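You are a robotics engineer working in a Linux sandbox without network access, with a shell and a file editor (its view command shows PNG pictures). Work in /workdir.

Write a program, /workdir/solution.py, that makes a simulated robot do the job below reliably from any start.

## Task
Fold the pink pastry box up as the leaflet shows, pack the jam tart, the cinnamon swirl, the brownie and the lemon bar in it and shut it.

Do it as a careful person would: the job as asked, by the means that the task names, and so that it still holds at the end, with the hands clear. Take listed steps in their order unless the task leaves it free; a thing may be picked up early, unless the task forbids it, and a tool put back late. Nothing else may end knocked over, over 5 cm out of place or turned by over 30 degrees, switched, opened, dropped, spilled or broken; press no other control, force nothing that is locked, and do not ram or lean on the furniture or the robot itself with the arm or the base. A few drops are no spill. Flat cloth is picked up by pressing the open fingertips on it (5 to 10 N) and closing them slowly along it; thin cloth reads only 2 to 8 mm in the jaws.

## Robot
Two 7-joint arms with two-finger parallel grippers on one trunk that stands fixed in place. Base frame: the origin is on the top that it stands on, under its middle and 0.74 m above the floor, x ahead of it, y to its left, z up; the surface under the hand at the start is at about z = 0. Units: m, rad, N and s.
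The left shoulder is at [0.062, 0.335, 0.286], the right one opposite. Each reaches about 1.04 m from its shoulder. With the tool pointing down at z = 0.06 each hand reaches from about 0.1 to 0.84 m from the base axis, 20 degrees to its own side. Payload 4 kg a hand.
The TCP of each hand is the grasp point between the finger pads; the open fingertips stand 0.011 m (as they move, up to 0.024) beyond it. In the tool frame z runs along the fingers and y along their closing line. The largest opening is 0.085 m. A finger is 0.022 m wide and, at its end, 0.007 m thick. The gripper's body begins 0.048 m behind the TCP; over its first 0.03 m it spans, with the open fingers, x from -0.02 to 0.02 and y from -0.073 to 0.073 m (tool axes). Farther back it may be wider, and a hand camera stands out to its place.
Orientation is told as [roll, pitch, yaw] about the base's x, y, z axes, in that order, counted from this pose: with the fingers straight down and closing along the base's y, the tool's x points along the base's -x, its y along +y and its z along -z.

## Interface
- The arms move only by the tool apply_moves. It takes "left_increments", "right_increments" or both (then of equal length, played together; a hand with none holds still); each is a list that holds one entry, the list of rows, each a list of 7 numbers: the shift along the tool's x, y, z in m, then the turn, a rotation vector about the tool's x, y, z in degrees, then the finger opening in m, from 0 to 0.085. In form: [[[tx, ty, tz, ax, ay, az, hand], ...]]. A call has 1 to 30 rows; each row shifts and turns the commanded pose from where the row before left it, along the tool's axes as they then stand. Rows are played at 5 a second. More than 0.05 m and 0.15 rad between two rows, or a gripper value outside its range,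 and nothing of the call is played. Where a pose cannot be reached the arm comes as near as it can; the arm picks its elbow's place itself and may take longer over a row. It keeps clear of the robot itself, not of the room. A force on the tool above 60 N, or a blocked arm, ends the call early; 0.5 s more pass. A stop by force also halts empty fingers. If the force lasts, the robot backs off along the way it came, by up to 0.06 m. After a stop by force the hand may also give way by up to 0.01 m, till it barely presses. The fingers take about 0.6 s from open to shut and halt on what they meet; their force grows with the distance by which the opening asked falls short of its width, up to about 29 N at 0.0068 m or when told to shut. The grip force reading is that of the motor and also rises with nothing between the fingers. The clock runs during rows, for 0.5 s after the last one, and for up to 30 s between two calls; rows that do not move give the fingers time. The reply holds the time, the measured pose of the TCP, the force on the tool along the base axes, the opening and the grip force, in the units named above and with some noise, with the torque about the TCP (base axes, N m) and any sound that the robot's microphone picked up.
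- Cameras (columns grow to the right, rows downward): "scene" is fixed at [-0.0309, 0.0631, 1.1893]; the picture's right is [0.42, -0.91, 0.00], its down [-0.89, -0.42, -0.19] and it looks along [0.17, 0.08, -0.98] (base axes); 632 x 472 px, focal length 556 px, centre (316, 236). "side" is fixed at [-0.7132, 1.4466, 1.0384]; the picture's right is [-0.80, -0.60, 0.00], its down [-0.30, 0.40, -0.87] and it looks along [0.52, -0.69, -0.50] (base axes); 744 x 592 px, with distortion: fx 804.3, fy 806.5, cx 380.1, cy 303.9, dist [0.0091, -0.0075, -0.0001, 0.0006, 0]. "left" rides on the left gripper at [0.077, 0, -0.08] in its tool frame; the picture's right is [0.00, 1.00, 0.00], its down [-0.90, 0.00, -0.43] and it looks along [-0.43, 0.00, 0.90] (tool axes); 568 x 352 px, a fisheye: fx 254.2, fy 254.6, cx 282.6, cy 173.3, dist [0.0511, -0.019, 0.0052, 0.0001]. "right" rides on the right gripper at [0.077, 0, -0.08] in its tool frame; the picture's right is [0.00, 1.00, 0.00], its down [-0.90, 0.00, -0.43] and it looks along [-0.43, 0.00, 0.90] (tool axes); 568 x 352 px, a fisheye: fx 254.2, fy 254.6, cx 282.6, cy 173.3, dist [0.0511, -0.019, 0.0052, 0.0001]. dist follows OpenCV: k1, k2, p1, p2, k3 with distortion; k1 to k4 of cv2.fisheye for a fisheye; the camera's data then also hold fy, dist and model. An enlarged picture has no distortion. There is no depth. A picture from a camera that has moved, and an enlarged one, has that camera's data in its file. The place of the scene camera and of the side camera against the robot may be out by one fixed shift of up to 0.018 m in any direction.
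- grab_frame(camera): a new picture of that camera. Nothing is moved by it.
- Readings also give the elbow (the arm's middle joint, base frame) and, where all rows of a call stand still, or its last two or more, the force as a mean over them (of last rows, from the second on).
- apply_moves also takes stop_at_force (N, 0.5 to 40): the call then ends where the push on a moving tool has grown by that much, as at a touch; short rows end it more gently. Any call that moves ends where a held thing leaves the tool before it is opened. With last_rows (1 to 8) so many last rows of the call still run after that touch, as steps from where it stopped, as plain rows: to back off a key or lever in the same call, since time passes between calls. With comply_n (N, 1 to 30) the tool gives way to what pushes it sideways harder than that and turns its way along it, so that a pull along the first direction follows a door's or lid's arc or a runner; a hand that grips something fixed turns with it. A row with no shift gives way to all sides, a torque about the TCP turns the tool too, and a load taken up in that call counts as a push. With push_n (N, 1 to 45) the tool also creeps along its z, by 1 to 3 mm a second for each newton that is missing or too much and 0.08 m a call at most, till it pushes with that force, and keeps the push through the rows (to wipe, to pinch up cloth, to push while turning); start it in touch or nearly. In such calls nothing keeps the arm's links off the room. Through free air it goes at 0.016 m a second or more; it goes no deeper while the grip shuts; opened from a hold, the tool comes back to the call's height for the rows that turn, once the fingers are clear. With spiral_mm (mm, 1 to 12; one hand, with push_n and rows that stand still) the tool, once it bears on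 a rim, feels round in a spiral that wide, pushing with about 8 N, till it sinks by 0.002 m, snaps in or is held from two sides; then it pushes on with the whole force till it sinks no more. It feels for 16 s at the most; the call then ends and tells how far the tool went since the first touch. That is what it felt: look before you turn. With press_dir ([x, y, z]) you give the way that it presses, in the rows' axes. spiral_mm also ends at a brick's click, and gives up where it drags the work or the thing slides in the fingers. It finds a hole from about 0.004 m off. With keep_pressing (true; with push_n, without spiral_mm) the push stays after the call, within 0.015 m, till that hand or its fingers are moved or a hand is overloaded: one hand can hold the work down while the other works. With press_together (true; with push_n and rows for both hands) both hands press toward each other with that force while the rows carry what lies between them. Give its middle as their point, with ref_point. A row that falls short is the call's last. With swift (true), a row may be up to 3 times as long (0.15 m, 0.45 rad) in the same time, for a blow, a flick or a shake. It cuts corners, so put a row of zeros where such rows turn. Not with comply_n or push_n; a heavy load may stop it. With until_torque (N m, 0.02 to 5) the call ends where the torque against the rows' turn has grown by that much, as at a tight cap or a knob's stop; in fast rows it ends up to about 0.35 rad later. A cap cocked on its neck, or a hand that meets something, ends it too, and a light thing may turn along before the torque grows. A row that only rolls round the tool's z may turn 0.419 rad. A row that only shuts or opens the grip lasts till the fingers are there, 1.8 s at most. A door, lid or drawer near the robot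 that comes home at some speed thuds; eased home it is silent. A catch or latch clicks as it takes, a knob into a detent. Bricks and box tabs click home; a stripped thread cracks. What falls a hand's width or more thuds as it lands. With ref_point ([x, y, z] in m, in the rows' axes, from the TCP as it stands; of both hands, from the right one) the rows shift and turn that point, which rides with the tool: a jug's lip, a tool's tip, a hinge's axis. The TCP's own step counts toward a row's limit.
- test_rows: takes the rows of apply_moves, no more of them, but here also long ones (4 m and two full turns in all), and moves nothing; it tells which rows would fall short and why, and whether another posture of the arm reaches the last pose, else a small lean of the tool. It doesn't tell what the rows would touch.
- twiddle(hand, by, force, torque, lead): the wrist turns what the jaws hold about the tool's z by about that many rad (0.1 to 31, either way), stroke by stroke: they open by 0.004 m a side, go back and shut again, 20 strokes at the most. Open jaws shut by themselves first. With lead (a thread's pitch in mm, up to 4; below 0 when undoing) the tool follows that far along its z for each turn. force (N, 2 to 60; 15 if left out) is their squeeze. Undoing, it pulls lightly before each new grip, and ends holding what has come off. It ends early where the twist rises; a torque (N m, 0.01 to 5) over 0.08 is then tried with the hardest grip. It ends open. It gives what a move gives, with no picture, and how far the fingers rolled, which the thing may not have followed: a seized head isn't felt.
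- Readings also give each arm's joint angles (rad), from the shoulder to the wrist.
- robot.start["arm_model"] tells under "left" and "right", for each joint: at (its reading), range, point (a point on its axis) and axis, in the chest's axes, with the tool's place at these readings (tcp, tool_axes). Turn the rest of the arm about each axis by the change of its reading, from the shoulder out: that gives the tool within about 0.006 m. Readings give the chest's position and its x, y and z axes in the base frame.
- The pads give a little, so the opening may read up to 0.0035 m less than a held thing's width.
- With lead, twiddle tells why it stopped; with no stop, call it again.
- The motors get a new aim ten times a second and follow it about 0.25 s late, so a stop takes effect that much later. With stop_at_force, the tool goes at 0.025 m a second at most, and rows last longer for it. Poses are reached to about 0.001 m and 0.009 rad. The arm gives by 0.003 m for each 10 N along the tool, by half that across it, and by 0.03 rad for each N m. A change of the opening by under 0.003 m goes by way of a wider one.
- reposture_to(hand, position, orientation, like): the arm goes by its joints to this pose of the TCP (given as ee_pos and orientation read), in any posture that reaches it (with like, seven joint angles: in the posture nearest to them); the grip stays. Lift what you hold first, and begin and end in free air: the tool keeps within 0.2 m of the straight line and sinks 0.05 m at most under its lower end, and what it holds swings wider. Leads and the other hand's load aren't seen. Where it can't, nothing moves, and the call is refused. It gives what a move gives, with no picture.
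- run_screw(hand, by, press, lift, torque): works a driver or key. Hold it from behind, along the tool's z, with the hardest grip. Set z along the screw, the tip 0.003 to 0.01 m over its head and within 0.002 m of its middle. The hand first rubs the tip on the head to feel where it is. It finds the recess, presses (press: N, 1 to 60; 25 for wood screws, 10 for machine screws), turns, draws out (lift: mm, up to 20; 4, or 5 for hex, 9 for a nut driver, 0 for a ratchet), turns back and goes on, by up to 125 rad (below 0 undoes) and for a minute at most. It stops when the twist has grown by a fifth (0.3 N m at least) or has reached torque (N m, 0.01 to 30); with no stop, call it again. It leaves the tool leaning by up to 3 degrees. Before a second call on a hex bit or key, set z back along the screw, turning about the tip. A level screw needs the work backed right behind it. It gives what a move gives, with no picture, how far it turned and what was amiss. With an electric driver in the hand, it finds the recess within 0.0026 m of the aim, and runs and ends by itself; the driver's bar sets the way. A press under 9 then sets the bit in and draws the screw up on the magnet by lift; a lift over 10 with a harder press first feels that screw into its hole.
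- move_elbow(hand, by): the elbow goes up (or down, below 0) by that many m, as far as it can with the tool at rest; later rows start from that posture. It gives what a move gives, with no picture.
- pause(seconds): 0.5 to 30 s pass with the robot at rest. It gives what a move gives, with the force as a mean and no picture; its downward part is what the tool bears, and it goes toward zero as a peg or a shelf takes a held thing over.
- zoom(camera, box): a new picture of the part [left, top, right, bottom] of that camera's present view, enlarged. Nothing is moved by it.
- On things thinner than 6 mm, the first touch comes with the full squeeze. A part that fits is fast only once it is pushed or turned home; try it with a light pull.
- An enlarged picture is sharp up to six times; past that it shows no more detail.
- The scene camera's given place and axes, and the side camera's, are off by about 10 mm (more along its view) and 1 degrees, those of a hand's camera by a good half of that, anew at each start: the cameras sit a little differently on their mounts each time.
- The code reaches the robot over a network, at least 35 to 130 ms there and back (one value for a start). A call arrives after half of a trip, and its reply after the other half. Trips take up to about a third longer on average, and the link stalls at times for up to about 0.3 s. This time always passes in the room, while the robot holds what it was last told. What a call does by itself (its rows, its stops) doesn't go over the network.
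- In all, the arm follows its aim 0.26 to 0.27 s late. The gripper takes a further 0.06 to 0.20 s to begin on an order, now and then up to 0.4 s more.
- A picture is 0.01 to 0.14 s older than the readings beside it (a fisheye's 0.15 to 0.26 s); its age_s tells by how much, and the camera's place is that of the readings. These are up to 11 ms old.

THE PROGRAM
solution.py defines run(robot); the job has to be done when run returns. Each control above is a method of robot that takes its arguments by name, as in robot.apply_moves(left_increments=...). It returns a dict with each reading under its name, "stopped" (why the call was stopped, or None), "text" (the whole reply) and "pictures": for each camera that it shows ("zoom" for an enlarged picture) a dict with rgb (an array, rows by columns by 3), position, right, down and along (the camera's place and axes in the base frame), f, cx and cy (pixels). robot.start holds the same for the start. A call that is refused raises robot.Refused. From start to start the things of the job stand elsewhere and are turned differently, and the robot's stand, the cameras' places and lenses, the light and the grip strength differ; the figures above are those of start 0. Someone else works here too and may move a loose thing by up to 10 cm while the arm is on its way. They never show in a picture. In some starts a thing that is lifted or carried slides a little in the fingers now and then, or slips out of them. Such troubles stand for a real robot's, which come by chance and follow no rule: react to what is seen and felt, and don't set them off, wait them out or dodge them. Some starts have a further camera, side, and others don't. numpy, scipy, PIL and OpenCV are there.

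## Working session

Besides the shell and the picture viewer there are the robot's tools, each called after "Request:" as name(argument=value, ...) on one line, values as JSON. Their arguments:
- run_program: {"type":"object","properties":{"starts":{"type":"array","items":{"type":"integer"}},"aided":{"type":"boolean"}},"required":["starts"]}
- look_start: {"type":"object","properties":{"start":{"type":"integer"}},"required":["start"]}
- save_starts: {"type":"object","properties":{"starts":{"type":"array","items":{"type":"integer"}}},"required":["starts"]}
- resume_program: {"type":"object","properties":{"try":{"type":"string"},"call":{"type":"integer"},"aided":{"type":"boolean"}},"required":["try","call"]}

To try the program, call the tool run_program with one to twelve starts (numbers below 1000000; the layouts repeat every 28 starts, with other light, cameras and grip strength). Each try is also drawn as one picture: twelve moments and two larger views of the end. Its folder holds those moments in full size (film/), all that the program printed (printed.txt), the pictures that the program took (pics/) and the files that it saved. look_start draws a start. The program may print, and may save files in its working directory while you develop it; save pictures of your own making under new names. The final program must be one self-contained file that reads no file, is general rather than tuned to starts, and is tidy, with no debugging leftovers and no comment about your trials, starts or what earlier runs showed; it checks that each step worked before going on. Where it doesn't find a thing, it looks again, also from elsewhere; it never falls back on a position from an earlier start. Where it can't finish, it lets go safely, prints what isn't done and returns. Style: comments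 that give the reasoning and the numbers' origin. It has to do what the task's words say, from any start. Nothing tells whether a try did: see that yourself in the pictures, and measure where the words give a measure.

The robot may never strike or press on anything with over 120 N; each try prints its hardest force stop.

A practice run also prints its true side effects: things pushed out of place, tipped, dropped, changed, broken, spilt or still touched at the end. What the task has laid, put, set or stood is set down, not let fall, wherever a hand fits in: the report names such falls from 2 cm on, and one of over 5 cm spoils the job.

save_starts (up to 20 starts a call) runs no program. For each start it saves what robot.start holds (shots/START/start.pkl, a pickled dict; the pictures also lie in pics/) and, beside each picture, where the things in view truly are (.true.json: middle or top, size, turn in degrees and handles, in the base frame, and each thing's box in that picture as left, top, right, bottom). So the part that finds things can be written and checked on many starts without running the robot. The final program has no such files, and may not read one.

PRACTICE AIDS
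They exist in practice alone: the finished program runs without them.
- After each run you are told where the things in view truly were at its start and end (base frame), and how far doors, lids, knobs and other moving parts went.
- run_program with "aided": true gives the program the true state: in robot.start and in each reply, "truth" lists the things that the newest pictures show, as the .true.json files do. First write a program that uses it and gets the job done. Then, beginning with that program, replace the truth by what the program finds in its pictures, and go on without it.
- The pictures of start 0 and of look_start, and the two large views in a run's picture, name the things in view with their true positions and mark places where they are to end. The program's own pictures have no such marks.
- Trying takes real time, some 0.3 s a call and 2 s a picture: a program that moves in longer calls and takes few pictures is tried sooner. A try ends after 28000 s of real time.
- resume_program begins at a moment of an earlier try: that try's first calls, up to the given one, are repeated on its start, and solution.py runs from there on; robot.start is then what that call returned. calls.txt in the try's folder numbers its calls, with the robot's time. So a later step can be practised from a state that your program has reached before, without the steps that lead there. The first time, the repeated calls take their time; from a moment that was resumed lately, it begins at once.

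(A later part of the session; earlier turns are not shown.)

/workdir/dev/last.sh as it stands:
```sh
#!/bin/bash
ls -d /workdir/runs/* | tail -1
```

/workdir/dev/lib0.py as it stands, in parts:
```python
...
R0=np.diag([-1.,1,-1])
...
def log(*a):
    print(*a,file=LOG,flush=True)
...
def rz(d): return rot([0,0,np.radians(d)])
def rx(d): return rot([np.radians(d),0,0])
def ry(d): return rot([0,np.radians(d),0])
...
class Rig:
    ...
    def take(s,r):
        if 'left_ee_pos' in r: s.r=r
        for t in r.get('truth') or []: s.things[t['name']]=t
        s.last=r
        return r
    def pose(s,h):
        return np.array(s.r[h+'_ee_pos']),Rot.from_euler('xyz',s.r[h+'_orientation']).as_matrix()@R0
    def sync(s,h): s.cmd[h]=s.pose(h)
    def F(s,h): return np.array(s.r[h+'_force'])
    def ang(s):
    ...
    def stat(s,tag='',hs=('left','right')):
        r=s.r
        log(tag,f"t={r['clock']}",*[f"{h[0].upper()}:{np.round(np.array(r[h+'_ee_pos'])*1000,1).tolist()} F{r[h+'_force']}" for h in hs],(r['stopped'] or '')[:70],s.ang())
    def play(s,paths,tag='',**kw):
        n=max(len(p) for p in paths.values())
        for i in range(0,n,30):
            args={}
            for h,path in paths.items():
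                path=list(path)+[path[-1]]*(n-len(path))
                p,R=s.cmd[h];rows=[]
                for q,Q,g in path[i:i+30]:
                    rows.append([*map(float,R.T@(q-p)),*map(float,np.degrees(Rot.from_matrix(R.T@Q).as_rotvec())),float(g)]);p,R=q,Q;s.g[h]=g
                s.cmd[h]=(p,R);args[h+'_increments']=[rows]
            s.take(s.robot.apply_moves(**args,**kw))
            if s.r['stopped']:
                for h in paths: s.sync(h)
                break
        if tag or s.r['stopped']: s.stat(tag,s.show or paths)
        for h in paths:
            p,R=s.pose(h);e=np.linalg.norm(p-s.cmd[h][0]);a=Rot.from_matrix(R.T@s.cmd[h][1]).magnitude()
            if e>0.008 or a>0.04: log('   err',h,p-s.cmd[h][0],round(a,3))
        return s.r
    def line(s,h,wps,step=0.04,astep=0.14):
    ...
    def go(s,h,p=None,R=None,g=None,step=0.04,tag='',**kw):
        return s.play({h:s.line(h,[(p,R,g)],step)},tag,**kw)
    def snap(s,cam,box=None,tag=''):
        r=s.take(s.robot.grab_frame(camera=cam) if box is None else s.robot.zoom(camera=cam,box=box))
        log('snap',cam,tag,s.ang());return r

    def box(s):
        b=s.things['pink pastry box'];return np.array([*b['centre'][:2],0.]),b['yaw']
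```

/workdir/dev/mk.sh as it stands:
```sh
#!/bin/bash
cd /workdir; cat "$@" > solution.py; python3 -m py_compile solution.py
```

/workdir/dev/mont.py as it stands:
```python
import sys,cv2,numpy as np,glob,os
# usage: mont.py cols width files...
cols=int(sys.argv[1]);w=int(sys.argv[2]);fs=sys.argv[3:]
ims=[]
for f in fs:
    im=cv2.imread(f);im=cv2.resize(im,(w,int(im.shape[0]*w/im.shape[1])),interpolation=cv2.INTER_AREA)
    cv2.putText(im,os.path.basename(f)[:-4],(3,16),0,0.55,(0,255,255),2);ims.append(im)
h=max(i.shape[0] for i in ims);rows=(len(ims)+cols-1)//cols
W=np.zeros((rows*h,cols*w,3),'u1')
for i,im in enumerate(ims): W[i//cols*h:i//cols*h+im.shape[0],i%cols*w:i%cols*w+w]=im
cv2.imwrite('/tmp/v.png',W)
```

```bash
cd /workdir; grep -v stopped $(dev/last.sh)/log.txt
```

```text
press g0.085 f3 t=5.5 L:[196.6, 53.6, 12.8] F[0.3, 0.3, 5.1]   box=[0.197, 0.054, 0.001] -91.0 t0
half t=6.4 L:[216.0, 53.0, 12.5] F[-2.3, -0.1, 6.7]   box=[0.208, 0.053, 0.001] -91.0 t0
full t=7.6 L:[236.1, 54.2, 12.8] F[-2.2, -0.2, 4.3]   box=[0.22, 0.054, 0.001] -91.0 t0
press g0.085 f20 t=12.5 L:[219.7, 54.5, 12.5] F[-2.0, 2.4, 20.8]   box=[0.22, 0.054, 0.001] -91.0 t0
   err left [ 0.     -0.0001  0.0086] 0.002
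half t=13.5 L:[237.2, 53.9, 11.4] F[-6.3, 1.1, 17.9]   box=[0.234, 0.053, 0.001] -91.0 t0
full t=14.5 L:[257.7, 53.3, 10.2] F[-5.3, 0.0, 14.5]   box=[0.25, 0.052, 0.001] -91.0 t0
press g0.0 f8 t=20.0 L:[249.5, 52.2, 25.7] F[-0.9, 0.8, 7.4]   box=[0.251, 0.052, 0.001] -91.0 t0
half t=20.9 L:[249.6, 70.5, 26.0] F[-0.2, -1.0, 4.9]   box=[0.251, 0.063, 0.001] -92.0 t0
full t=22.1 L:[249.6, 91.9, 25.8] F[0.6, -2.1, 4.1]   box=[0.252, 0.074, 0.001] -92.0 t0
press g0.0 f8 t=27.2 L:[251.6, 74.3, 25.7] F[-1.3, 2.0, 10.8]   box=[0.252, 0.074, 0.001] -92.0 t0
half t=29.9 L:[252.1, 57.0, 25.6] F[0.3, 4.9, 11.7]   box=[0.252, 0.062, 0.001] -92.0 t0
full t=32.5 L:[252.7, 36.6, 25.5] F[-0.2, 3.8, 8.7]   box=[0.252, 0.047, 0.001] -91.0 t0
press g0.085 f8 t=38.0 L:[252.8, 46.9, 15.6] F[-0.4, 1.3, 7.5]   box=[0.252, 0.047, 0.001] -91.0 t0
half t=39.2 L:[253.4, 63.9, 15.0] F[-0.6, -3.0, 7.8]   box=[0.253, 0.06, 0.001] -92.0 t0
full t=40.4 L:[252.9, 85.4, 15.1] F[0.1, -3.0, 6.3]   box=[0.253, 0.077, 0.001] -93.0 t0
press g0.085 f8 t=46.1 L:[253.4, 76.1, 25.6] F[-0.2, -2.2, 4.5]   box=[0.253, 0.077, 0.001] -93.0 t0
half t=47.2 L:[252.0, 58.6, 25.0] F[-0.8, 0.4, 1.2]   box=[0.252, 0.073, 0.001] -92.0 t0
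full t=48.2 L:[251.4, 37.0, 24.9] F[-0.3, 0.4, 1.4]   box=[0.251, 0.067, 0.001] -92.0 t0
press g0.085 f25 t=53.6 L:[250.6, 65.7, 11.9] F[-0.5, 2.8, 26.5]   box=[0.251, 0.067, 0.001] -92.0 t0
   err left [ 0.0002 -0.0008  0.0102] 0.006
half t=54.6 L:[253.1, 66.6, 10.7] F[4.9, 5.7, 23.4]   box=[0.251, 0.067, 0.001] -92.0 t0
   err left [0.0027 0.0001 0.009 ] 0.013
full t=55.6 L:[251.9, 65.3, 9.9] F[1.5, 2.5, 21.7]   box=[0.251, 0.067, 0.001] -92.0 t0
   err left [ 0.0015 -0.0012  0.0082] 0.013
```

```bash
cd /workdir; cat >> dev/lib0.py <<'E'
    def frame(s):
        s.o,s.yaw=s.box();s.B=rz(s.yaw)
    def P(s,u,v,z): return s.o+s.B@np.array([u,v,z])/1000
    def O(s,face,pitch=0,roll=0):
        # face: direction (deg, box frame) of the tool's -x; pitch>0: fingers point forward (hand trails)
        return s.B@rz(face)@ry(-pitch)@rx(roll)@R0
    def T(s,pt,R,loc=(0,0,24)):
        return s.P(*pt)-R@np.array(loc)/1000
    def tip(s,h,loc=(0,0,24)):
        p,R=s.pose(h);return s.B.T@(p+R@np.array(loc)/1000-s.o)*1000
    def down(s,h,depth=0.02,f=3):
        s.go(h,s.cmd[h][0]-[0,0,depth],step=0.002,stop_at_force=f)
    def rel(s,h,d,**kw):
        return s.go(h,s.cmd[h][0]+s.B@np.array(d)/1000,**kw)
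E
cat > dev/e3.py <<'E'
LE=(-11,0,24)
def run(robot):
    r=Rig(robot);r.frame()
    L,Rr='left','right'
    OL=r.O(0,30);OR=r.O(180,0)
    r.play({L:r.line(L,[(r.T((-50,30,120),OL),OL,0),(r.T((-50,30,15),OL),OL,0)]),Rr:r.line(Rr,[(r.T((142,30,150),OR,LE),OR,0),(r.T((142,30,8),OR,LE),OR,0)])},tag='ready')
    r.down(L);r.rel(L,(0,0,-7),tag='hold')
    r.down(Rr);r.rel(Rr,(0,0,0.3))
    log('tip',r.tip(Rr,LE))
    r.rel(Rr,(-15,0,0),step=0.001,stop_at_force=3,tag='edge')
    log('tip',r.tip(Rr,LE))
    r.snap('right')
    for k in range(4):
        r.rel(Rr,(0,0,3),step=0.001,push_n=4,press_dir=[-1,0,0],tag='up');r.sync(Rr)
        log('tip',r.tip(Rr,LE))
    r.snap('right')
    for a in (30,60,90,110,130,150):
        a_=np.radians(a)
        if a<=90: pt=(81+52*np.cos(a_)+2,30,15)
        else: pt=(81+40*np.cos(a_)+1,30,40*np.sin(a_)+1)
        if a==110: r.go(Rr,r.T((100,30,38),OR,LE))
        r.go(Rr,r.T(pt,OR,LE),step=0.006,tag=f'fold {a}')
        if a==130: r.snap('scene')
        p=r.cmd[Rr][0]
        r.rel(Rr,(min(30,134-pt[0]),0,0 if a<=90 else 38-pt[2]),step=0.006,tag='  release')
    r.take(robot.pause(seconds=10));r.stat('10s',[Rr])
    r.take(robot.pause(seconds=30));r.stat('30s',[Rr])
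    r.snap('scene')
E
dev/mk.sh dev/lib0.py dev/e3.py
```

```text
(no output)
```

Request:
run_program(starts=[4], aided=true)

```text
start 4: the program ran to its end; ended at 86 s after 29 calls; force stops 0; side effects: none; picture: runs/006_start4/film.png
truly, at the start (base frame, m): pink pastry box middle [0.197, 0.054, 0.001], turned -91.0 degrees; jam tart middle [0.215, -0.234, 0.017], turned -68.0 degrees; pink pastry box inside top [0.198, 0.054, 0.002], turned -91.0 degrees; cinnamon swirl middle [0.25, -0.31, 0.017], turned -28.0 degrees; brownie middle [0.302, -0.2, 0.017], turned -60.0 degrees; lemon bar middle [0.336, -0.276, 0.017], turned -148.0 degrees; pink pastry box right lid wing middle [0.384, -0.047, 0.001], turned to 0.0 degrees (shut 90.0, open 0.0); pink pastry box right back ear middle [0.289, -0.055, 0.001], turned to 0.0 degrees (shut 90.0, open 0.0); pink pastry box lid middle [0.382, 0.051, 0.001], turned to 0.0 degrees (shut 90.0, open 0.0); pink pastry box back wall middle [0.291, 0.053, 0.001], turned to -0.0 degrees (shut 90.0, open 0.0); pink pastry box lid flap middle [0.468, 0.05, 0.001], turned to 0.0 degrees (shut 90.0, open 0.0); pink pastry box right side middle [0.196, -0.054, 0.001], turned to -0.0 degrees (shut 90.0, open 0.0); pink pastry box left lid wing middle [0.386, 0.15, 0.001], turned to 0.0 degrees (shut 90.0, open 0.0); serving slate middle [0.275, -0.254, 0.004], turned -68.0 degrees; pink pastry box left back ear middle [0.292, 0.16, 0.001], turned to 0.0 degrees (shut 90.0, open 0.0); pink pastry box right front ear middle [0.102, -0.053, 0.001], turned to -0.0 degrees (shut 90.0, open 0.0)
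truly, at the end (base frame, m): pink pastry box middle [0.197, 0.054, 0.001], turned -91.0 degrees; jam tart middle [0.215, -0.234, 0.017], turned -68.0 degrees; pink pastry box inside top [0.198, 0.054, 0.002], turned -91.0 degrees; cinnamon swirl middle [0.25, -0.31, 0.017], turned -28.0 degrees; brownie middle [0.302, -0.2, 0.017], turned -60.0 degrees; lemon bar middle [0.336, -0.276, 0.017], turned -148.0 degrees; pink pastry box right side middle [0.196, -0.054, 0.001], turned to -0.0 degrees (shut 90.0, open 0.0); pink pastry box right back ear middle [0.289, -0.055, 0.001], turned to 0.0 degrees (shut 90.0, open 0.0); pink pastry box back wall middle [0.291, 0.053, 0.001], turned to -0.0 degrees (shut 90.0, open 0.0); pink pastry box right front ear middle [0.102, -0.053, 0.001], turned to -0.0 degrees (shut 90.0, open 0.0); pink pastry box left side middle [0.198, 0.162, 0.001], turned to -0.0 degrees (shut 90.0, open 0.0); pink pastry box left back ear middle [0.292, 0.16, 0.001], turned to 0.0 degrees (shut 90.0, open 0.0); pink pastry box front wall middle [0.103, 0.055, 0.001], turned to -0.0 degrees (shut 90.0, open 0.0); pink pastry box right lid wing middle [0.384, -0.047, 0.001], turned to 0.0 degrees (shut 90.0, open 0.0); pink pastry box wall top middle [0.073, 0.055, 0.001], turned to -0.0 degrees (shut 90.0, open 0.0); pink pastry box lid middle [0.382, 0.051, 0.001], turned to 0.0 degrees (shut 90.0, open 0.0)
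truly, parts that move: pink pastry box right lid wing turns from 90 (shut) to 0 (open) degrees: 0 at the start, 0 to 0 on the way, 0 at the end; pink pastry box right back ear turns from 90 (shut) to 0 (open) degrees: 0 at the start, 0 to 0 on the way, 0 at the end; pink pastry box lid turns from 90 (shut) to 0 (open) degrees: 0 at the start, 0 to 0 on the way, 0 at the end; pink pastry box back wall turns from 90 (shut) to 0 (open) degrees: -0 at the start, -0 to -0 on the way, -0 at the end; pink pastry box lid flap turns from 90 (shut) to 0 (open) degrees: 0 at the start, 0 to 0 on the way, 0 at the end; pink pastry box right side turns from 90 (shut) to 0 (open) degrees: -0 at the start, -0 to -0 on the way, -0 at the end; pink pastry box left lid wing turns from 90 (shut) to 0 (open) degrees: 0 at the start, 0 to 0 on the way, 0 at the end; pink pastry box left back ear turns from 90 (shut) to 0 (open) degrees: 0 at the start, 0 to 0 on the way, 0 at the end
```

```bash
cd /workdir; d=$(dev/last.sh); cat $d/log.txt; python3 dev/mont.py 2 560 $(ls $d/pics/*.png | grep -v 000_)
```

```text
ready t=4.0 L:[238.4, 103.2, 149.6] F[-0.5, -0.3, -0.3] R:[255.1, -167.8, 193.3] F[1.0, 0.2, -0.2]   box=[0.197, 0.054, 0.001] -91.0 t0
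   err left [ 0.0103 -0.0123  0.1138] 0.119
   err right [ 0.0308 -0.0683  0.1613] 0.218
   err left [ 0.0127 -0.0125  0.1276] 0.124
hold t=6.4 L:[242.4, 102.2, 137.0] F[0.7, 0.2, 0.0]   box=[0.197, 0.054, 0.001] -91.0 t0
   err left [ 0.0143 -0.0133  0.1282] 0.12
   err right [ 0.0308 -0.0679  0.161 ] 0.22
   err right [ 0.031  -0.0679  0.161 ] 0.222
tip [209.5834  64.6382 149.3221]
edge t=13.3 R:[258.8, -153.7, 173.4] F[0.3, 0.9, 0.0]   box=[0.197, 0.054, 0.001] -91.0 t0
   err right [ 0.0342 -0.0692  0.1611] 0.22
tip [195.8194  67.877  149.4221]
snap right   box=[0.197, 0.054, 0.001] -91.0 t0
up t=14.7 R:[260.2, -146.9, 176.8] F[0.3, -0.4, 0.2]   box=[0.197, 0.054, 0.001] -91.0 t0
   err right [ 0.0356 -0.0624  0.1615] 0.22
tip [188.996   69.1581 152.8221]
up t=16.1 R:[261.8, -140.4, 179.3] F[-0.8, 0.3, -0.3]   box=[0.197, 0.054, 0.001] -91.0 t0
tip [182.4691  70.6444 155.3221]
up t=17.4 R:[263.3, -133.9, 181.9] F[0.4, 0.2, 0.7]   box=[0.197, 0.054, 0.001] -91.0 t0
tip [175.9698  72.0362 157.9111]
up t=18.8 R:[265.4, -127.4, 184.3] F[-0.3, 0.5, 0.6]   box=[0.197, 0.054, 0.001] -91.0 t0
tip [169.4083  74.017  160.3221]
snap right   box=[0.197, 0.054, 0.001] -91.0 t0
fold 30 t=24.8 R:[224.1, -86.5, 39.1] F[0.4, 0.4, -0.1]   box=[0.197, 0.054, 0.001] -91.0 t0
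  release t=25.6 R:[224.4, -92.6, 39.1] F[0.1, 0.1, 0.3]   box=[0.197, 0.054, 0.001] -91.0 t0
fold 60 t=27.1 R:[224.8, -67.4, 38.4] F[-0.8, 0.6, -0.9]   box=[0.197, 0.054, 0.001] -91.0 t0
  release t=28.7 R:[223.9, -93.5, 39.0] F[0.1, -0.3, 0.0]   box=[0.197, 0.054, 0.001] -91.0 t0
fold 90 t=31.1 R:[225.3, -42.1, 39.3] F[-0.2, 0.1, -0.4]   box=[0.197, 0.054, 0.001] -91.0 t0
  release t=32.8 R:[225.4, -72.5, 38.7] F[0.4, 0.8, 0.0]   box=[0.197, 0.054, 0.001] -91.0 t0
fold 110 t=35.3 R:[225.0, -27.9, 62.4] F[-0.7, 0.0, 0.3]   box=[0.197, 0.054, 0.001] -91.0 t0
  release t=37.1 R:[226.1, -57.5, 62.4] F[0.2, -0.5, 0.6]   box=[0.197, 0.054, 0.001] -91.0 t0
fold 130 t=39.3 R:[226.1, -16.2, 55.3] F[0.4, 0.6, 0.4]   box=[0.197, 0.054, 0.001] -91.0 t0
snap scene   box=[0.197, 0.054, 0.001] -91.0 t0
  release t=41.1 R:[226.3, -46.6, 62.8] F[-0.2, -0.1, 0.5]   box=[0.197, 0.054, 0.001] -91.0 t0
fold 150 t=43.3 R:[226.3, -7.4, 44.8] F[0.4, 0.1, 0.1]   box=[0.197, 0.054, 0.001] -91.0 t0
  release t=45.1 R:[225.8, -37.2, 63.2] F[0.0, -1.1, -0.5]   box=[0.197, 0.054, 0.001] -91.0 t0
10s t=55.6 R:[224.9, -37.6, 63.0] F[-0.5, 0.0, 0.2]   box=[0.197, 0.054, 0.001] -91.0 t0
30s t=86.2 R:[224.9, -37.6, 63.0] F[0.1, 0.0, 0.1]   box=[0.197, 0.054, 0.001] -91.0 t0
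snap scene   box=[0.197, 0.054, 0.001] -91.0 t0
```

View /tmp/v.png

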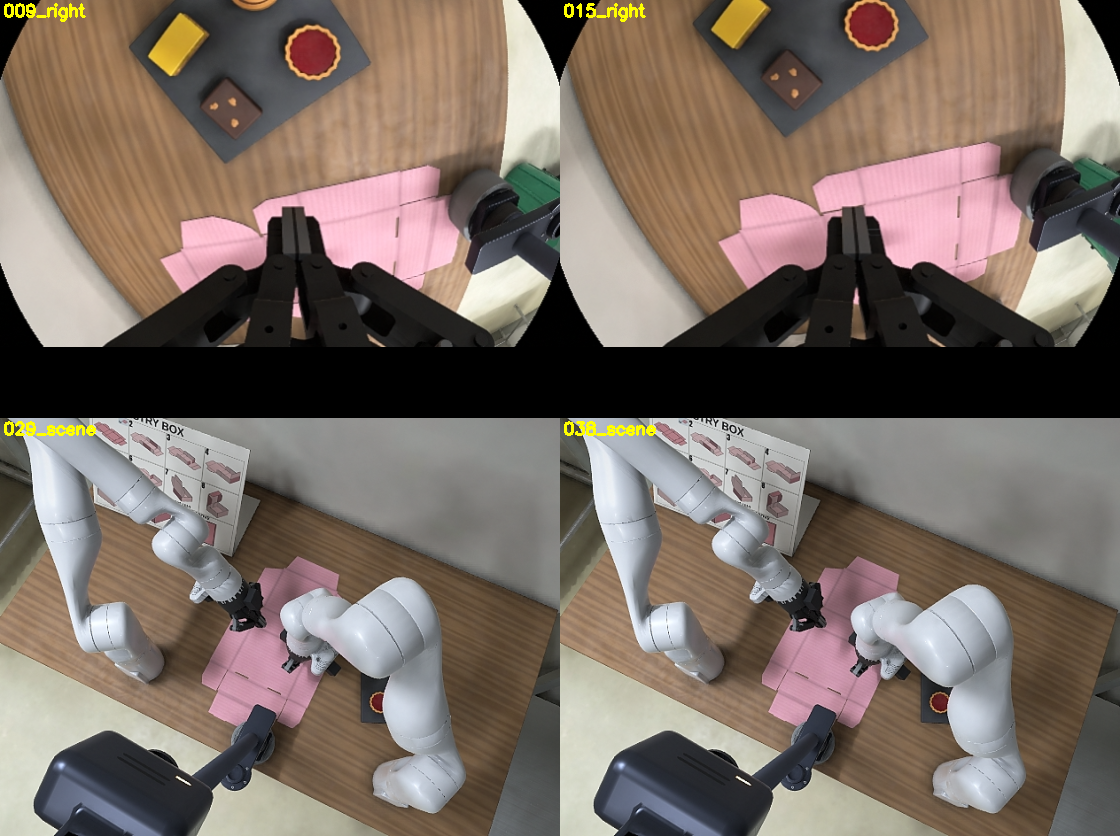

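```bash
cd /workdir; cat $(dev/last.sh)/calls.txt | head -5; python3 - <<'E'
s=open('/workdir/dev/lib0.py').read()
s=s.replace("""        s.last=r
""","""        s.last=r
        for l in r.get('text','').split('\\n'):
            k=l.split(':')[0]
            if l and k not in r and 'joints allow' not in k and 'changed by as much as was asked' not in l and 'f, cx and cy' not in l: log('   TXT',l[:400])
""")
s=s.replace("(r['stopped'] or '')[:70]","(r['stopped'] or '')[:17]").replace("if tag or s.r['stopped']:","if tag:")
open('/workdir/dev/lib0.py','w').write(s)
E
cat > dev/e3a.py <<'E'
LE=(-11,0,24)
def run(robot):
    r=Rig(robot);r.frame()
    L,Rr='left','right'
    OL=r.O(0,30);OR=r.O(180,0)
    r.play({L:r.line(L,[(r.T((-50,30,120),OL),OL,0),(r.T((-50,30,15),OL),OL,0)]),Rr:r.line(Rr,[(r.T((142,30,150),OR,LE),OR,0),(r.T((142,30,8),OR,LE),OR,0)])},tag='ready')
    log(r.r['text']); log(r.r.keys())
    t=robot.test_rows(right_increments=[[[0,0,0.1,0,0,0,0],[0,0,0,0,0,-120,0]]])
    log({k:v for k,v in t.items() if k!='truth'})
E
dev/mk.sh dev/lib0.py dev/e3a.py
```

```text
1 4.0 s apply_moves
2 5.6 s apply_moves
3 6.4 s apply_moves
4 8.9 s apply_moves
5 9.7 s apply_moves
```

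Request:
run_program(starts=[4])

```text
start 4: the program crashed; ended at 0 s after 0 calls; force stops 0; side effects: none; picture: runs/007_start4/film.png
truly, at the start (base frame, m): pink pastry box middle [0.197, 0.054, 0.001], turned -91.0 degrees; jam tart middle [0.215, -0.234, 0.017], turned -68.0 degrees; pink pastry box inside top [0.198, 0.054, 0.002], turned -91.0 degrees; cinnamon swirl middle [0.25, -0.31, 0.017], turned -28.0 degrees; brownie middle [0.302, -0.2, 0.017], turned -60.0 degrees; lemon bar middle [0.336, -0.276, 0.017], turned -148.0 degrees; pink pastry box right lid wing middle [0.384, -0.047, 0.001], turned to 0.0 degrees (shut 90.0, open 0.0); pink pastry box right back ear middle [0.289, -0.055, 0.001], turned to 0.0 degrees (shut 90.0, open 0.0); pink pastry box lid middle [0.382, 0.051, 0.001], turned to 0.0 degrees (shut 90.0, open 0.0); pink pastry box back wall middle [0.291, 0.053, 0.001], turned to -0.0 degrees (shut 90.0, open 0.0); pink pastry box lid flap middle [0.468, 0.05, 0.001], turned to 0.0 degrees (shut 90.0, open 0.0); pink pastry box right side middle [0.196, -0.054, 0.001], turned to -0.0 degrees (shut 90.0, open 0.0); pink pastry box left lid wing middle [0.386, 0.15, 0.001], turned to 0.0 degrees (shut 90.0, open 0.0); serving slate middle [0.275, -0.254, 0.004], turned -68.0 degrees; pink pastry box left back ear middle [0.292, 0.16, 0.001], turned to 0.0 degrees (shut 90.0, open 0.0); pink pastry box right front ear middle [0.102, -0.053, 0.001], turned to -0.0 degrees (shut 90.0, open 0.0)
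truly, at the end (base frame, m): pink pastry box middle [0.197, 0.054, 0.001], turned -91.0 degrees; jam tart middle [0.215, -0.234, 0.017], turned -68.0 degrees; pink pastry box inside top [0.198, 0.054, 0.002], turned -91.0 degrees; cinnamon swirl middle [0.25, -0.31, 0.017], turned -28.0 degrees; brownie middle [0.302, -0.2, 0.017], turned -60.0 degrees; lemon bar middle [0.336, -0.276, 0.017], turned -148.0 degrees; pink pastry box right lid wing middle [0.384, -0.047, 0.001], turned to 0.0 degrees (shut 90.0, open 0.0); pink pastry box right back ear middle [0.289, -0.055, 0.001], turned to 0.0 degrees (shut 90.0, open 0.0); pink pastry box lid middle [0.382, 0.051, 0.001], turned to 0.0 degrees (shut 90.0, open 0.0); pink pastry box back wall middle [0.291, 0.053, 0.001], turned to -0.0 degrees (shut 90.0, open 0.0); pink pastry box lid flap middle [0.468, 0.05, 0.001], turned to 0.0 degrees (shut 90.0, open 0.0); pink pastry box right side middle [0.196, -0.054, 0.001], turned to -0.0 degrees (shut 90.0, open 0.0); pink pastry box left lid wing middle [0.386, 0.15, 0.001], turned to 0.0 degrees (shut 90.0, open 0.0); serving slate middle [0.275, -0.254, 0.004], turned -68.0 degrees; pink pastry box left back ear middle [0.292, 0.16, 0.001], turned to 0.0 degrees (shut 90.0, open 0.0); pink pastry box right front ear middle [0.102, -0.053, 0.001], turned to -0.0 degrees (shut 90.0, open 0.0)
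truly, parts that move: pink pastry box right lid wing turns from 90 (shut) to 0 (open) degrees: 0 at the start, 0 to 0 on the way, 0 at the end; pink pastry box right back ear turns from 90 (shut) to 0 (open) degrees: 0 at the start, 0 to 0 on the way, 0 at the end; pink pastry box lid turns from 90 (shut) to 0 (open) degrees: 0 at the start, 0 to 0 on the way, 0 at the end; pink pastry box back wall turns from 90 (shut) to 0 (open) degrees: -0 at the start, -0 to -0 on the way, -0 at the end; pink pastry box lid flap turns from 90 (shut) to 0 (open) degrees: 0 at the start, 0 to 0 on the way, 0 at the end; pink pastry box right side turns from 90 (shut) to 0 (open) degrees: -0 at the start, -0 to -0 on the way, -0 at the end; pink pastry box left lid wing turns from 90 (shut) to 0 (open) degrees: 0 at the start, 0 to 0 on the way, 0 at the end; pink pastry box left back ear turns from 90 (shut) to 0 (open) degrees: 0 at the start, 0 to 0 on the way, 0 at the end
Traceback (most recent call last):
  File "solution.py", line 91, in run
    r=Rig(robot);r.frame()
                 ~~~~~~~^^
  File "solution.py", line 76, in frame
    s.o,s.yaw=s.box();s.B=rz(s.yaw)
              ~~~~~^^
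  File "solution.py", line 74, in box
    b=s.things['pink pastry box'];return np.array([*b['centre'][:2],0.]),b['yaw']
      ~~~~~~~~^^^^^^^^^^^^^^^^^^^
KeyError: 'pink pastry box'
```

Request:
run_program(starts=[4], aided=true)

```text
start 4: the program ran to its end; ended at 4 s after 2 calls; force stops 0; side effects: none; picture: runs/008_start4/film.png
truly, at the start (base frame, m): pink pastry box middle [0.197, 0.054, 0.001], turned -91.0 degrees; jam tart middle [0.215, -0.234, 0.017], turned -68.0 degrees; pink pastry box inside top [0.198, 0.054, 0.002], turned -91.0 degrees; cinnamon swirl middle [0.25, -0.31, 0.017], turned -28.0 degrees; brownie middle [0.302, -0.2, 0.017], turned -60.0 degrees; lemon bar middle [0.336, -0.276, 0.017], turned -148.0 degrees; pink pastry box right lid wing middle [0.384, -0.047, 0.001], turned to 0.0 degrees (shut 90.0, open 0.0); pink pastry box right back ear middle [0.289, -0.055, 0.001], turned to 0.0 degrees (shut 90.0, open 0.0); pink pastry box lid middle [0.382, 0.051, 0.001], turned to 0.0 degrees (shut 90.0, open 0.0); pink pastry box back wall middle [0.291, 0.053, 0.001], turned to -0.0 degrees (shut 90.0, open 0.0); pink pastry box lid flap middle [0.468, 0.05, 0.001], turned to 0.0 degrees (shut 90.0, open 0.0); pink pastry box right side middle [0.196, -0.054, 0.001], turned to -0.0 degrees (shut 90.0, open 0.0); pink pastry box left lid wing middle [0.386, 0.15, 0.001], turned to 0.0 degrees (shut 90.0, open 0.0); serving slate middle [0.275, -0.254, 0.004], turned -68.0 degrees; pink pastry box left back ear middle [0.292, 0.16, 0.001], turned to 0.0 degrees (shut 90.0, open 0.0); pink pastry box right front ear middle [0.102, -0.053, 0.001], turned to -0.0 degrees (shut 90.0, open 0.0)
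truly, at the end (base frame, m): pink pastry box middle [0.197, 0.054, 0.001], turned -91.0 degrees; jam tart middle [0.215, -0.234, 0.017], turned -68.0 degrees; pink pastry box inside top [0.198, 0.054, 0.002], turned -91.0 degrees; cinnamon swirl middle [0.25, -0.31, 0.017], turned -28.0 degrees; brownie middle [0.302, -0.2, 0.017], turned -60.0 degrees; lemon bar middle [0.336, -0.276, 0.017], turned -148.0 degrees; pink pastry box left side middle [0.198, 0.162, 0.001], turned to -0.0 degrees (shut 90.0, open 0.0); pink pastry box back wall middle [0.291, 0.053, 0.001], turned to -0.0 degrees (shut 90.0, open 0.0); pink pastry box left back ear middle [0.292, 0.16, 0.001], turned to 0.0 degrees (shut 90.0, open 0.0); pink pastry box front wall middle [0.103, 0.055, 0.001], turned to -0.0 degrees (shut 90.0, open 0.0); pink pastry box left front ear middle [0.104, 0.163, 0.001], turned to -0.0 degrees (shut 90.0, open 0.0); serving slate middle [0.275, -0.254, 0.004], turned -68.0 degrees; pink pastry box lid middle [0.382, 0.051, 0.001], turned to 0.0 degrees (shut 90.0, open 0.0); pink pastry box left lid wing middle [0.386, 0.15, 0.001], turned to 0.0 degrees (shut 90.0, open 0.0); pink pastry box right side middle [0.196, -0.054, 0.001], turned to -0.0 degrees (shut 90.0, open 0.0); pink pastry box right back ear middle [0.289, -0.055, 0.001], turned to 0.0 degrees (shut 90.0, open 0.0)
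truly, parts that move: pink pastry box right lid wing turns from 90 (shut) to 0 (open) degrees: 0 at the start, 0 to 0 on the way, 0 at the end; pink pastry box right back ear turns from 90 (shut) to 0 (open) degrees: 0 at the start, 0 to 0 on the way, 0 at the end; pink pastry box lid turns from 90 (shut) to 0 (open) degrees: 0 at the start, 0 to 0 on the way, 0 at the end; pink pastry box back wall turns from 90 (shut) to 0 (open) degrees: -0 at the start, -0 to -0 on the way, -0 at the end; pink pastry box lid flap turns from 90 (shut) to 0 (open) degrees: 0 at the start, 0 to 0 on the way, 0 at the end; pink pastry box right side turns from 90 (shut) to 0 (open) degrees: -0 at the start, -0 to -0 on the way, -0 at the end; pink pastry box left lid wing turns from 90 (shut) to 0 (open) degrees: 0 at the start, 0 to 0 on the way, 0 at the end; pink pastry box left back ear turns from 90 (shut) to 0 (open) degrees: 0 at the start, 0 to 0 on the way, 0 at the end
```

```bash
cd /workdir; cat $(dev/last.sh)/log.txt
```

```text
ready t=3.9 L:[238.3, 103.4, 149.7] F[-0.4, -0.1, -0.2] R:[254.5, -168.1, 193.9] F[1.0, 0.3, -0.2]   box=[0.197, 0.054, 0.001] -91.0 t0
   err left [ 0.0102 -0.0121  0.1139] 0.124
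   err right [ 0.0302 -0.0686  0.1619] 0.22
clock: 3.9
left_ee_pos: [0.2383, 0.1034, 0.1497]
left_orientation: [-0.031, -0.49, -1.457]
left_force: [-0.4, -0.1, -0.2]
left_ft_torque: [-0.01, 0.0, 0.0]
left_gripper_width: 0.0
left_gripper_force: 23.6
left_joint angles: [-0.649, 0.606, -1.529, 2.534, 0.998, 0.321, 2.936]
left_elbow: [0.2393, 0.4802, 0.6348]
left hand out of reach, approached as far as the arm can: row 12 (row 12: joint 4 at its end (1 is at the shoulder); short by 0.019 m and 0.122 rad)
right_ee_pos: [0.2545, -0.1681, 0.1939]
right_orientation: [-0.005, 0.005, 1.333]
right_force: [1.0, 0.3, -0.2]
right_ft_torque: [0.01, -0.01, -0.03]
right_gripper_width: 0.0
right_gripper_force: 22.0
right_joint angles: [0.478, 0.038, -0.227, 2.236, 0.021, 0.869, -2.525]
right_elbow: [0.0766, -0.3255, 0.7063]
left joints allow a turn about the tool's z of: [0.524, -6.283]
right joints allow a turn about the tool's z of: [0.524, -5.585]
chest position: [0.0001, -0.0001, 0.2857]
chest axes: [[1.0, 0.0, 0.0], [0.0, 1.0, 0.0], [0.0, 0.0, 1.0]]
dict_keys(['stopped', 'text', 'clock', 'left_ee_pos', 'left_orientation', 'left_force', 'left_ft_torque', 'left_gripper_width', 'left_gripper_force', 'left_joint angles', 'left_elbow', 'left hand out of reach, approached as far as the arm can', 'right_ee_pos', 'right_orientation', 'right_force', 'right_ft_torque', 'right_gripper_width', 'right_gripper_force', 'right_joint angles', 'right_elbow', "left joints allow a turn about the tool's z of", "right joints allow a turn about the tool's z of", 'chest position', 'chest axes', 'truth', 'pictures'])
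{'stopped': None, 'text': 'every row is in reach', 'every row is in reach': '', 'pictures': {}}
```

```bash
cd /workdir; python3 - <<'E'
s=open('/workdir/dev/lib0.py').read()
s=s.replace("if l and k not in r and","if l and (k not in r or ' ' in k and 'joint angles' not in k and 'chest' not in k) and")
s=s.replace("            if s.r['stopped']:\n","            if s.r['stopped'] or 'out of reach' in s.r['text']:\n")
open('/workdir/dev/lib0.py','w').write(s)
s=open('/workdir/dev/e3.py').read()
s=s.replace("r.O(0,30)","r.O(0,0)").replace("(-50,30,","(-65,40,").replace("(142,30","(142,20").replace(",30,15)",",20,15)")
s=s.replace("for a in (30,60,90,110,130,150)","for a in (45,60,75,90,110,130,145)")
open('/workdir/dev/e3.py','w').write(s)
E
dev/mk.sh dev/lib0.py dev/e3.py
```

```text
(no output)
```

Request:
run_program(starts=[4], aided=true)

```text
start 4: the program ran to its end; ended at 82 s after 31 calls; force stops 0; side effects: pastry box is still touched; picture: runs/009_start4/film.png
truly, at the start (base frame, m): pink pastry box middle [0.197, 0.054, 0.001], turned -91.0 degrees; jam tart middle [0.215, -0.234, 0.017], turned -68.0 degrees; pink pastry box inside top [0.198, 0.054, 0.002], turned -91.0 degrees; cinnamon swirl middle [0.25, -0.31, 0.017], turned -28.0 degrees; brownie middle [0.302, -0.2, 0.017], turned -60.0 degrees; lemon bar middle [0.336, -0.276, 0.017], turned -148.0 degrees; pink pastry box right lid wing middle [0.384, -0.047, 0.001], turned to 0.0 degrees (shut 90.0, open 0.0); pink pastry box right back ear middle [0.289, -0.055, 0.001], turned to 0.0 degrees (shut 90.0, open 0.0); pink pastry box lid middle [0.382, 0.051, 0.001], turned to 0.0 degrees (shut 90.0, open 0.0); pink pastry box back wall middle [0.291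, 0.053, 0.001], turned to -0.0 degrees (shut 90.0, open 0.0); pink pastry box lid flap middle [0.468, 0.05, 0.001], turned to 0.0 degrees (shut 90.0, open 0.0); pink pastry box right side middle [0.196, -0.054, 0.001], turned to -0.0 degrees (shut 90.0, open 0.0); pink pastry box left lid wing middle [0.386, 0.15, 0.001], turned to 0.0 degrees (shut 90.0, open 0.0); serving slate middle [0.275, -0.254, 0.004], turned -68.0 degrees; pink pastry box left back ear middle [0.292, 0.16, 0.001], turned to 0.0 degrees (shut 90.0, open 0.0); pink pastry box right front ear middle [0.102, -0.053, 0.001], turned to -0.0 degrees (shut 90.0, open 0.0)
truly, at the end (base frame, m): pink pastry box middle [0.197, 0.054, 0.001], turned -91.0 degrees; jam tart middle [0.215, -0.234, 0.017], turned -68.0 degrees; pink pastry box inside top [0.198, 0.054, 0.002], turned -91.0 degrees; cinnamon swirl middle [0.25, -0.31, 0.017], turned -28.0 degrees; brownie middle [0.302, -0.2, 0.017], turned -60.0 degrees; lemon bar middle [0.336, -0.276, 0.017], turned -148.0 degrees; pink pastry box left side middle [0.198, 0.162, 0.001], turned to 0.2 degrees (shut 90.0, open 0.0); pink pastry box right side middle [0.195, -0.054, 0.001], turned to -0.0 degrees (shut 90.0, open 0.0); pink pastry box left back ear middle [0.291, 0.16, 0.001], turned to 0.1 degrees (shut 90.0, open 0.0); pink pastry box back wall middle [0.291, 0.053, 0.001], turned to 0.0 degrees (shut 90.0, open 0.0); pink pastry box right back ear middle [0.289, -0.055, 0.001], turned to 0.1 degrees (shut 90.0, open 0.0); pink pastry box right front ear middle [0.101, -0.053, 0.001], turned to -0.0 degrees (shut 90.0, open 0.0); pink pastry box left front ear middle [0.104, 0.163, 0.001], turned to -0.0 degrees (shut 90.0, open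 0.0); pink pastry box front wall middle [0.102, 0.055, 0.001], turned to -0.0 degrees (shut 90.0, open 0.0); pink pastry box left lid wing middle [0.386, 0.15, 0.001], turned to 0.0 degrees (shut 90.0, open 0.0); pink pastry box lid middle [0.381, 0.052, 0.001], turned to -0.0 degrees (shut 90.0, open 0.0)
truly, parts that move: pink pastry box right lid wing turns from 90 (shut) to 0 (open) degrees: 0 at the start, 0 to 0 on the way, 0 at the end; pink pastry box right back ear turns from 90 (shut) to 0 (open) degrees: 0 at the start, 0 to 0.1 on the way, 0.1 at the end; pink pastry box lid turns from 90 (shut) to 0 (open) degrees: 0 at the start, -0.1 to 0 on the way, -0 at the end; pink pastry box back wall turns from 90 (shut) to 0 (open) degrees: -0 at the start, -0 to 0.2 on the way, 0 at the end; pink pastry box lid flap turns from 90 (shut) to 0 (open) degrees: 0 at the start, 0 to 0 on the way, 0 at the end; pink pastry box right side turns from 90 (shut) to 0 (open) degrees: -0 at the start, -0 to -0 on the way, -0 at the end; pink pastry box left lid wing turns from 90 (shut) to 0 (open) degrees: 0 at the start, 0 to 0 on the way, 0 at the end; pink pastry box left back ear turns from 90 (shut) to 0 (open) degrees: 0 at the start, 0 to 0.2 on the way, 0.1 at the end
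```

```bash
cd /workdir; d=$(dev/last.sh); cat $d/log.txt; python3 dev/mont.py 2 560 $(ls $d/pics/*.png | grep -v 000_)
```

```text
ready t=4.6 L:[237.7, 117.3, 39.2] F[-0.4, -0.2, -0.2] R:[214.7, -100.3, 31.8] F[1.1, 0.2, -0.2]   box=[0.197, 0.054, 0.001] -91.0 t0
hold t=7.5 L:[237.2, 117.4, 25.3] F[-0.5, 2.0, 20.8]   box=[0.197, 0.054, 0.001] -91.0 t0
tip [142.9091  20.9939  -0.078 ]
edge t=11.7 R:[215.1, -97.2, 23.9] F[-0.4, 0.0, -0.1] stopped in row 5   box=[0.197, 0.054, 0.001] -91.0 t0
tip [139.8131  20.7398  -0.078 ]
snap right   box=[0.197, 0.054, 0.001] -91.0 t0
up t=12.9 R:[215.4, -92.6, 26.4] F[0.3, -0.2, 0.6]   box=[0.197, 0.054, 0.001] -91.0 t0
tip [135.2086  21.0075   2.4221]
up t=14.0 R:[215.0, -87.6, 29.5] F[0.2, -0.2, -0.1]   box=[0.197, 0.054, 0.001] -91.0 t0
tip [130.2163  20.5203   5.5221]
up t=15.4 R:[215.2, -80.6, 31.9] F[-0.4, 0.4, 0.3]   box=[0.197, 0.054, 0.001] -91.0 t0
tip [123.2139  20.5501   7.922 ]
up t=16.8 R:[215.2, -73.9, 35.1] F[0.5, 0.3, -0.1]   box=[0.197, 0.054, 0.001] -91.0 t0
tip [116.5149  20.4812  11.1221]
snap right   box=[0.197, 0.054, 0.001] -91.0 t0
fold 45 t=17.6 R:[214.9, -77.1, 38.5] F[0.3, 0.2, -0.5]   box=[0.197, 0.054, 0.001] -91.0 t0
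  release t=18.7 R:[215.8, -91.9, 38.6] F[-0.2, 0.0, 0.2]   box=[0.197, 0.054, 0.001] -91.0 t0
fold 60 t=20.3 R:[215.1, -66.1, 38.3] F[0.4, 0.6, -0.1]   box=[0.197, 0.054, 0.001] -91.0 t0
  release t=21.9 R:[214.3, -91.4, 39.3] F[0.4, 0.0, 0.1]   box=[0.197, 0.054, 0.001] -91.0 t0
fold 75 t=23.8 R:[214.5, -53.3, 39.0] F[-0.6, -0.9, -0.1]   box=[0.197, 0.054, 0.001] -91.0 t0
  release t=25.6 R:[214.8, -83.1, 39.0] F[-0.2, -0.4, -0.9]   box=[0.197, 0.054, 0.001] -91.0 t0
fold 90 t=27.8 R:[215.5, -40.0, 39.2] F[-0.1, 0.7, -0.5]   box=[0.197, 0.054, 0.001] -91.0 t0
  release t=29.3 R:[214.2, -69.9, 39.2] F[0.2, -0.1, 0.0]   box=[0.197, 0.054, 0.001] -91.0 t0
fold 110 t=31.8 R:[226.1, -25.4, 62.2] F[-0.5, 0.2, 0.1]   box=[0.197, 0.054, 0.001] -91.0 t0
  release t=33.6 R:[225.7, -56.4, 62.3] F[-0.1, 0.4, 0.2]   box=[0.197, 0.054, 0.001] -91.0 t0
fold 130 t=35.8 R:[225.8, -12.9, 55.0] F[0.3, 0.4, -0.9]   box=[0.197, 0.054, 0.001] -91.0 t0
snap scene   box=[0.197, 0.054, 0.001] -91.0 t0
  release t=37.6 R:[225.1, -43.1, 62.4] F[-0.6, -0.8, 0.4]   box=[0.197, 0.054, 0.001] -91.0 t0
fold 145 t=39.5 R:[226.4, -6.4, 47.4] F[0.1, 0.2, -0.3]   box=[0.197, 0.054, 0.001] -91.0 t0
  release t=41.3 R:[225.1, -36.7, 62.1] F[0.4, 0.2, 1.1]   box=[0.197, 0.054, 0.001] -91.0 t0
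   TXT left_mean force: [0.01, 0.09, 0.38]
   TXT right_mean force: [0.04, -0.01, 0.0]
10s t=51.8 R:[225.1, -36.2, 62.1] F[0.0, -0.5, 0.3]   box=[0.197, 0.054, 0.001] -91.0 t0
   TXT left_mean force: [0.04, -0.02, 0.44]
   TXT right_mean force: [0.01, -0.02, -0.03]
30s t=82.4 R:[225.1, -36.2, 62.1] F[-1.0, -0.1, 0.0]   box=[0.197, 0.054, 0.001] -91.0 t0
snap scene   box=[0.197, 0.054, 0.001] -91.0 t0
```

View /tmp/v.png

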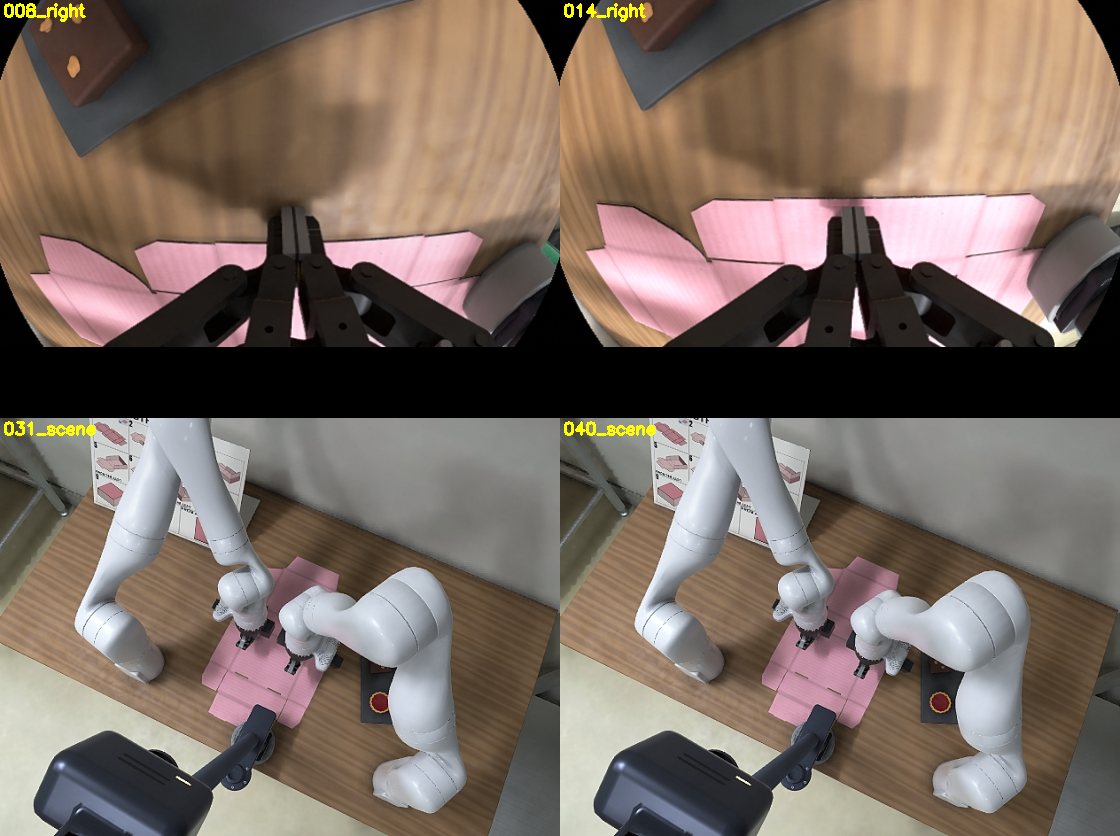

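```bash
cd /workdir; python3 - <<'E'
s=open('/workdir/dev/lib0.py').read()
s=s.replace("and 'chest' not in k)","and 'chest' not in k and 'mean force' not in k)")
s+='''
    def hold(s,h,f=15):
        s.down(h);p,R=s.cmd[h]
        s.play({h:[(p,R,s.g[h])]*6},push_n=f,keep_pressing=True,tag='hold');s.sync(h)
'''
open('/workdir/dev/lib0.py','w').write(s)
s=open('/workdir/dev/e3.py').read()
s=s.replace("r.down(L);r.rel(L,(0,0,-7),tag='hold')","r.hold(L);r.show=[L,Rr]")
s=s.replace("r.rel(Rr,(-15,0,0),step=0.001,stop_at_force=3,tag='edge')","""for k in range(3):
        r.rel(Rr,(-2,0,0),step=0.001,tag='slide')
    r.rel(Rr,(-10,0,0),step=0.001,stop_at_force=5,tag='edge')""")
open('/workdir/dev/e3.py','w').write(s)
E
dev/mk.sh dev/lib0.py dev/e3.py
```

```text
(no output)
```

Request:
run_program(starts=[4], aided=true)

```text
start 4: the program ran to its end; ended at 88 s after 34 calls; force stops 0; side effects: pastry box is still touched; picture: runs/010_start4/film.png
truly, at the start (base frame, m): pink pastry box middle [0.197, 0.054, 0.001], turned -91.0 degrees; jam tart middle [0.215, -0.234, 0.017], turned -68.0 degrees; pink pastry box inside top [0.198, 0.054, 0.002], turned -91.0 degrees; cinnamon swirl middle [0.25, -0.31, 0.017], turned -28.0 degrees; brownie middle [0.302, -0.2, 0.017], turned -60.0 degrees; lemon bar middle [0.336, -0.276, 0.017], turned -148.0 degrees; pink pastry box right lid wing middle [0.384, -0.047, 0.001], turned to 0.0 degrees (shut 90.0, open 0.0); pink pastry box right back ear middle [0.289, -0.055, 0.001], turned to 0.0 degrees (shut 90.0, open 0.0); pink pastry box lid middle [0.382, 0.051, 0.001], turned to 0.0 degrees (shut 90.0, open 0.0); pink pastry box back wall middle [0.291, 0.053, 0.001], turned to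 -0.0 degrees (shut 90.0, open 0.0); pink pastry box lid flap middle [0.468, 0.05, 0.001], turned to 0.0 degrees (shut 90.0, open 0.0); pink pastry box right side middle [0.196, -0.054, 0.001], turned to -0.0 degrees (shut 90.0, open 0.0); pink pastry box left lid wing middle [0.386, 0.15, 0.001], turned to 0.0 degrees (shut 90.0, open 0.0); serving slate middle [0.275, -0.254, 0.004], turned -68.0 degrees; pink pastry box left back ear middle [0.292, 0.16, 0.001], turned to 0.0 degrees (shut 90.0, open 0.0); pink pastry box right front ear middle [0.102, -0.053, 0.001], turned to -0.0 degrees (shut 90.0, open 0.0)
truly, at the end (base frame, m): pink pastry box middle [0.196, 0.058, 0.001], turned -92.0 degrees; jam tart middle [0.215, -0.234, 0.017], turned -68.0 degrees; pink pastry box inside top [0.197, 0.058, 0.002], turned -92.0 degrees; cinnamon swirl middle [0.25, -0.31, 0.017], turned -28.0 degrees; brownie middle [0.302, -0.2, 0.017], turned -60.0 degrees; lemon bar middle [0.336, -0.276, 0.017], turned -148.0 degrees; pink pastry box left side middle [0.2, 0.166, 0.001], turned to 0.2 degrees (shut 90.0, open 0.0); pink pastry box right side middle [0.192, -0.05, 0.001], turned to 0.4 degrees (shut 90.0, open 0.0); pink pastry box left back ear middle [0.293, 0.162, 0.001], turned to 0.2 degrees (shut 90.0, open 0.0); pink pastry box back wall middle [0.29, 0.055, 0.001], turned to 0.1 degrees (shut 90.0, open 0.0); pink pastry box right back ear middle [0.286, -0.053, 0.001], turned to 0.0 degrees (shut 90.0, open 0.0); pink pastry box right front ear middle [0.098, -0.047, 0.001], turned to -0.0 degrees (shut 90.0, open 0.0); pink pastry box left front ear middle [0.106, 0.169, 0.001], turned to -0.0 degrees (shut 90.0, open 0.0); pink pastry box front wall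 middle [0.102, 0.061, 0.001], turned to 0.1 degrees (shut 90.0, open 0.0); pink pastry box left lid wing middle [0.387, 0.149, 0.001], turned to 0.0 degrees (shut 90.0, open 0.0); pink pastry box lid middle [0.38, 0.051, 0.001], turned to -0.1 degrees (shut 90.0, open 0.0)
truly, parts that move: pink pastry box right lid wing turns from 90 (shut) to 0 (open) degrees: 0 at the start, 0 to 0 on the way, 0 at the end; pink pastry box right back ear turns from 90 (shut) to 0 (open) degrees: 0 at the start, 0 to 0.1 on the way, 0 at the end; pink pastry box lid turns from 90 (shut) to 0 (open) degrees: 0 at the start, -0.1 to 0 on the way, -0.1 at the end; pink pastry box back wall turns from 90 (shut) to 0 (open) degrees: -0 at the start, -0 to 0.1 on the way, 0.1 at the end; pink pastry box lid flap turns from 90 (shut) to 0 (open) degrees: 0 at the start, 0 to 0 on the way, 0 at the end; pink pastry box right side turns from 90 (shut) to 0 (open) degrees: -0 at the start, -0 to 13.7 on the way, 0.4 at the end; pink pastry box left lid wing turns from 90 (shut) to 0 (open) degrees: 0 at the start, 0 to 0 on the way, 0 at the end; pink pastry box left back ear turns from 90 (shut) to 0 (open) degrees: 0 at the start, 0 to 0.2 on the way, 0.2 at the end
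```

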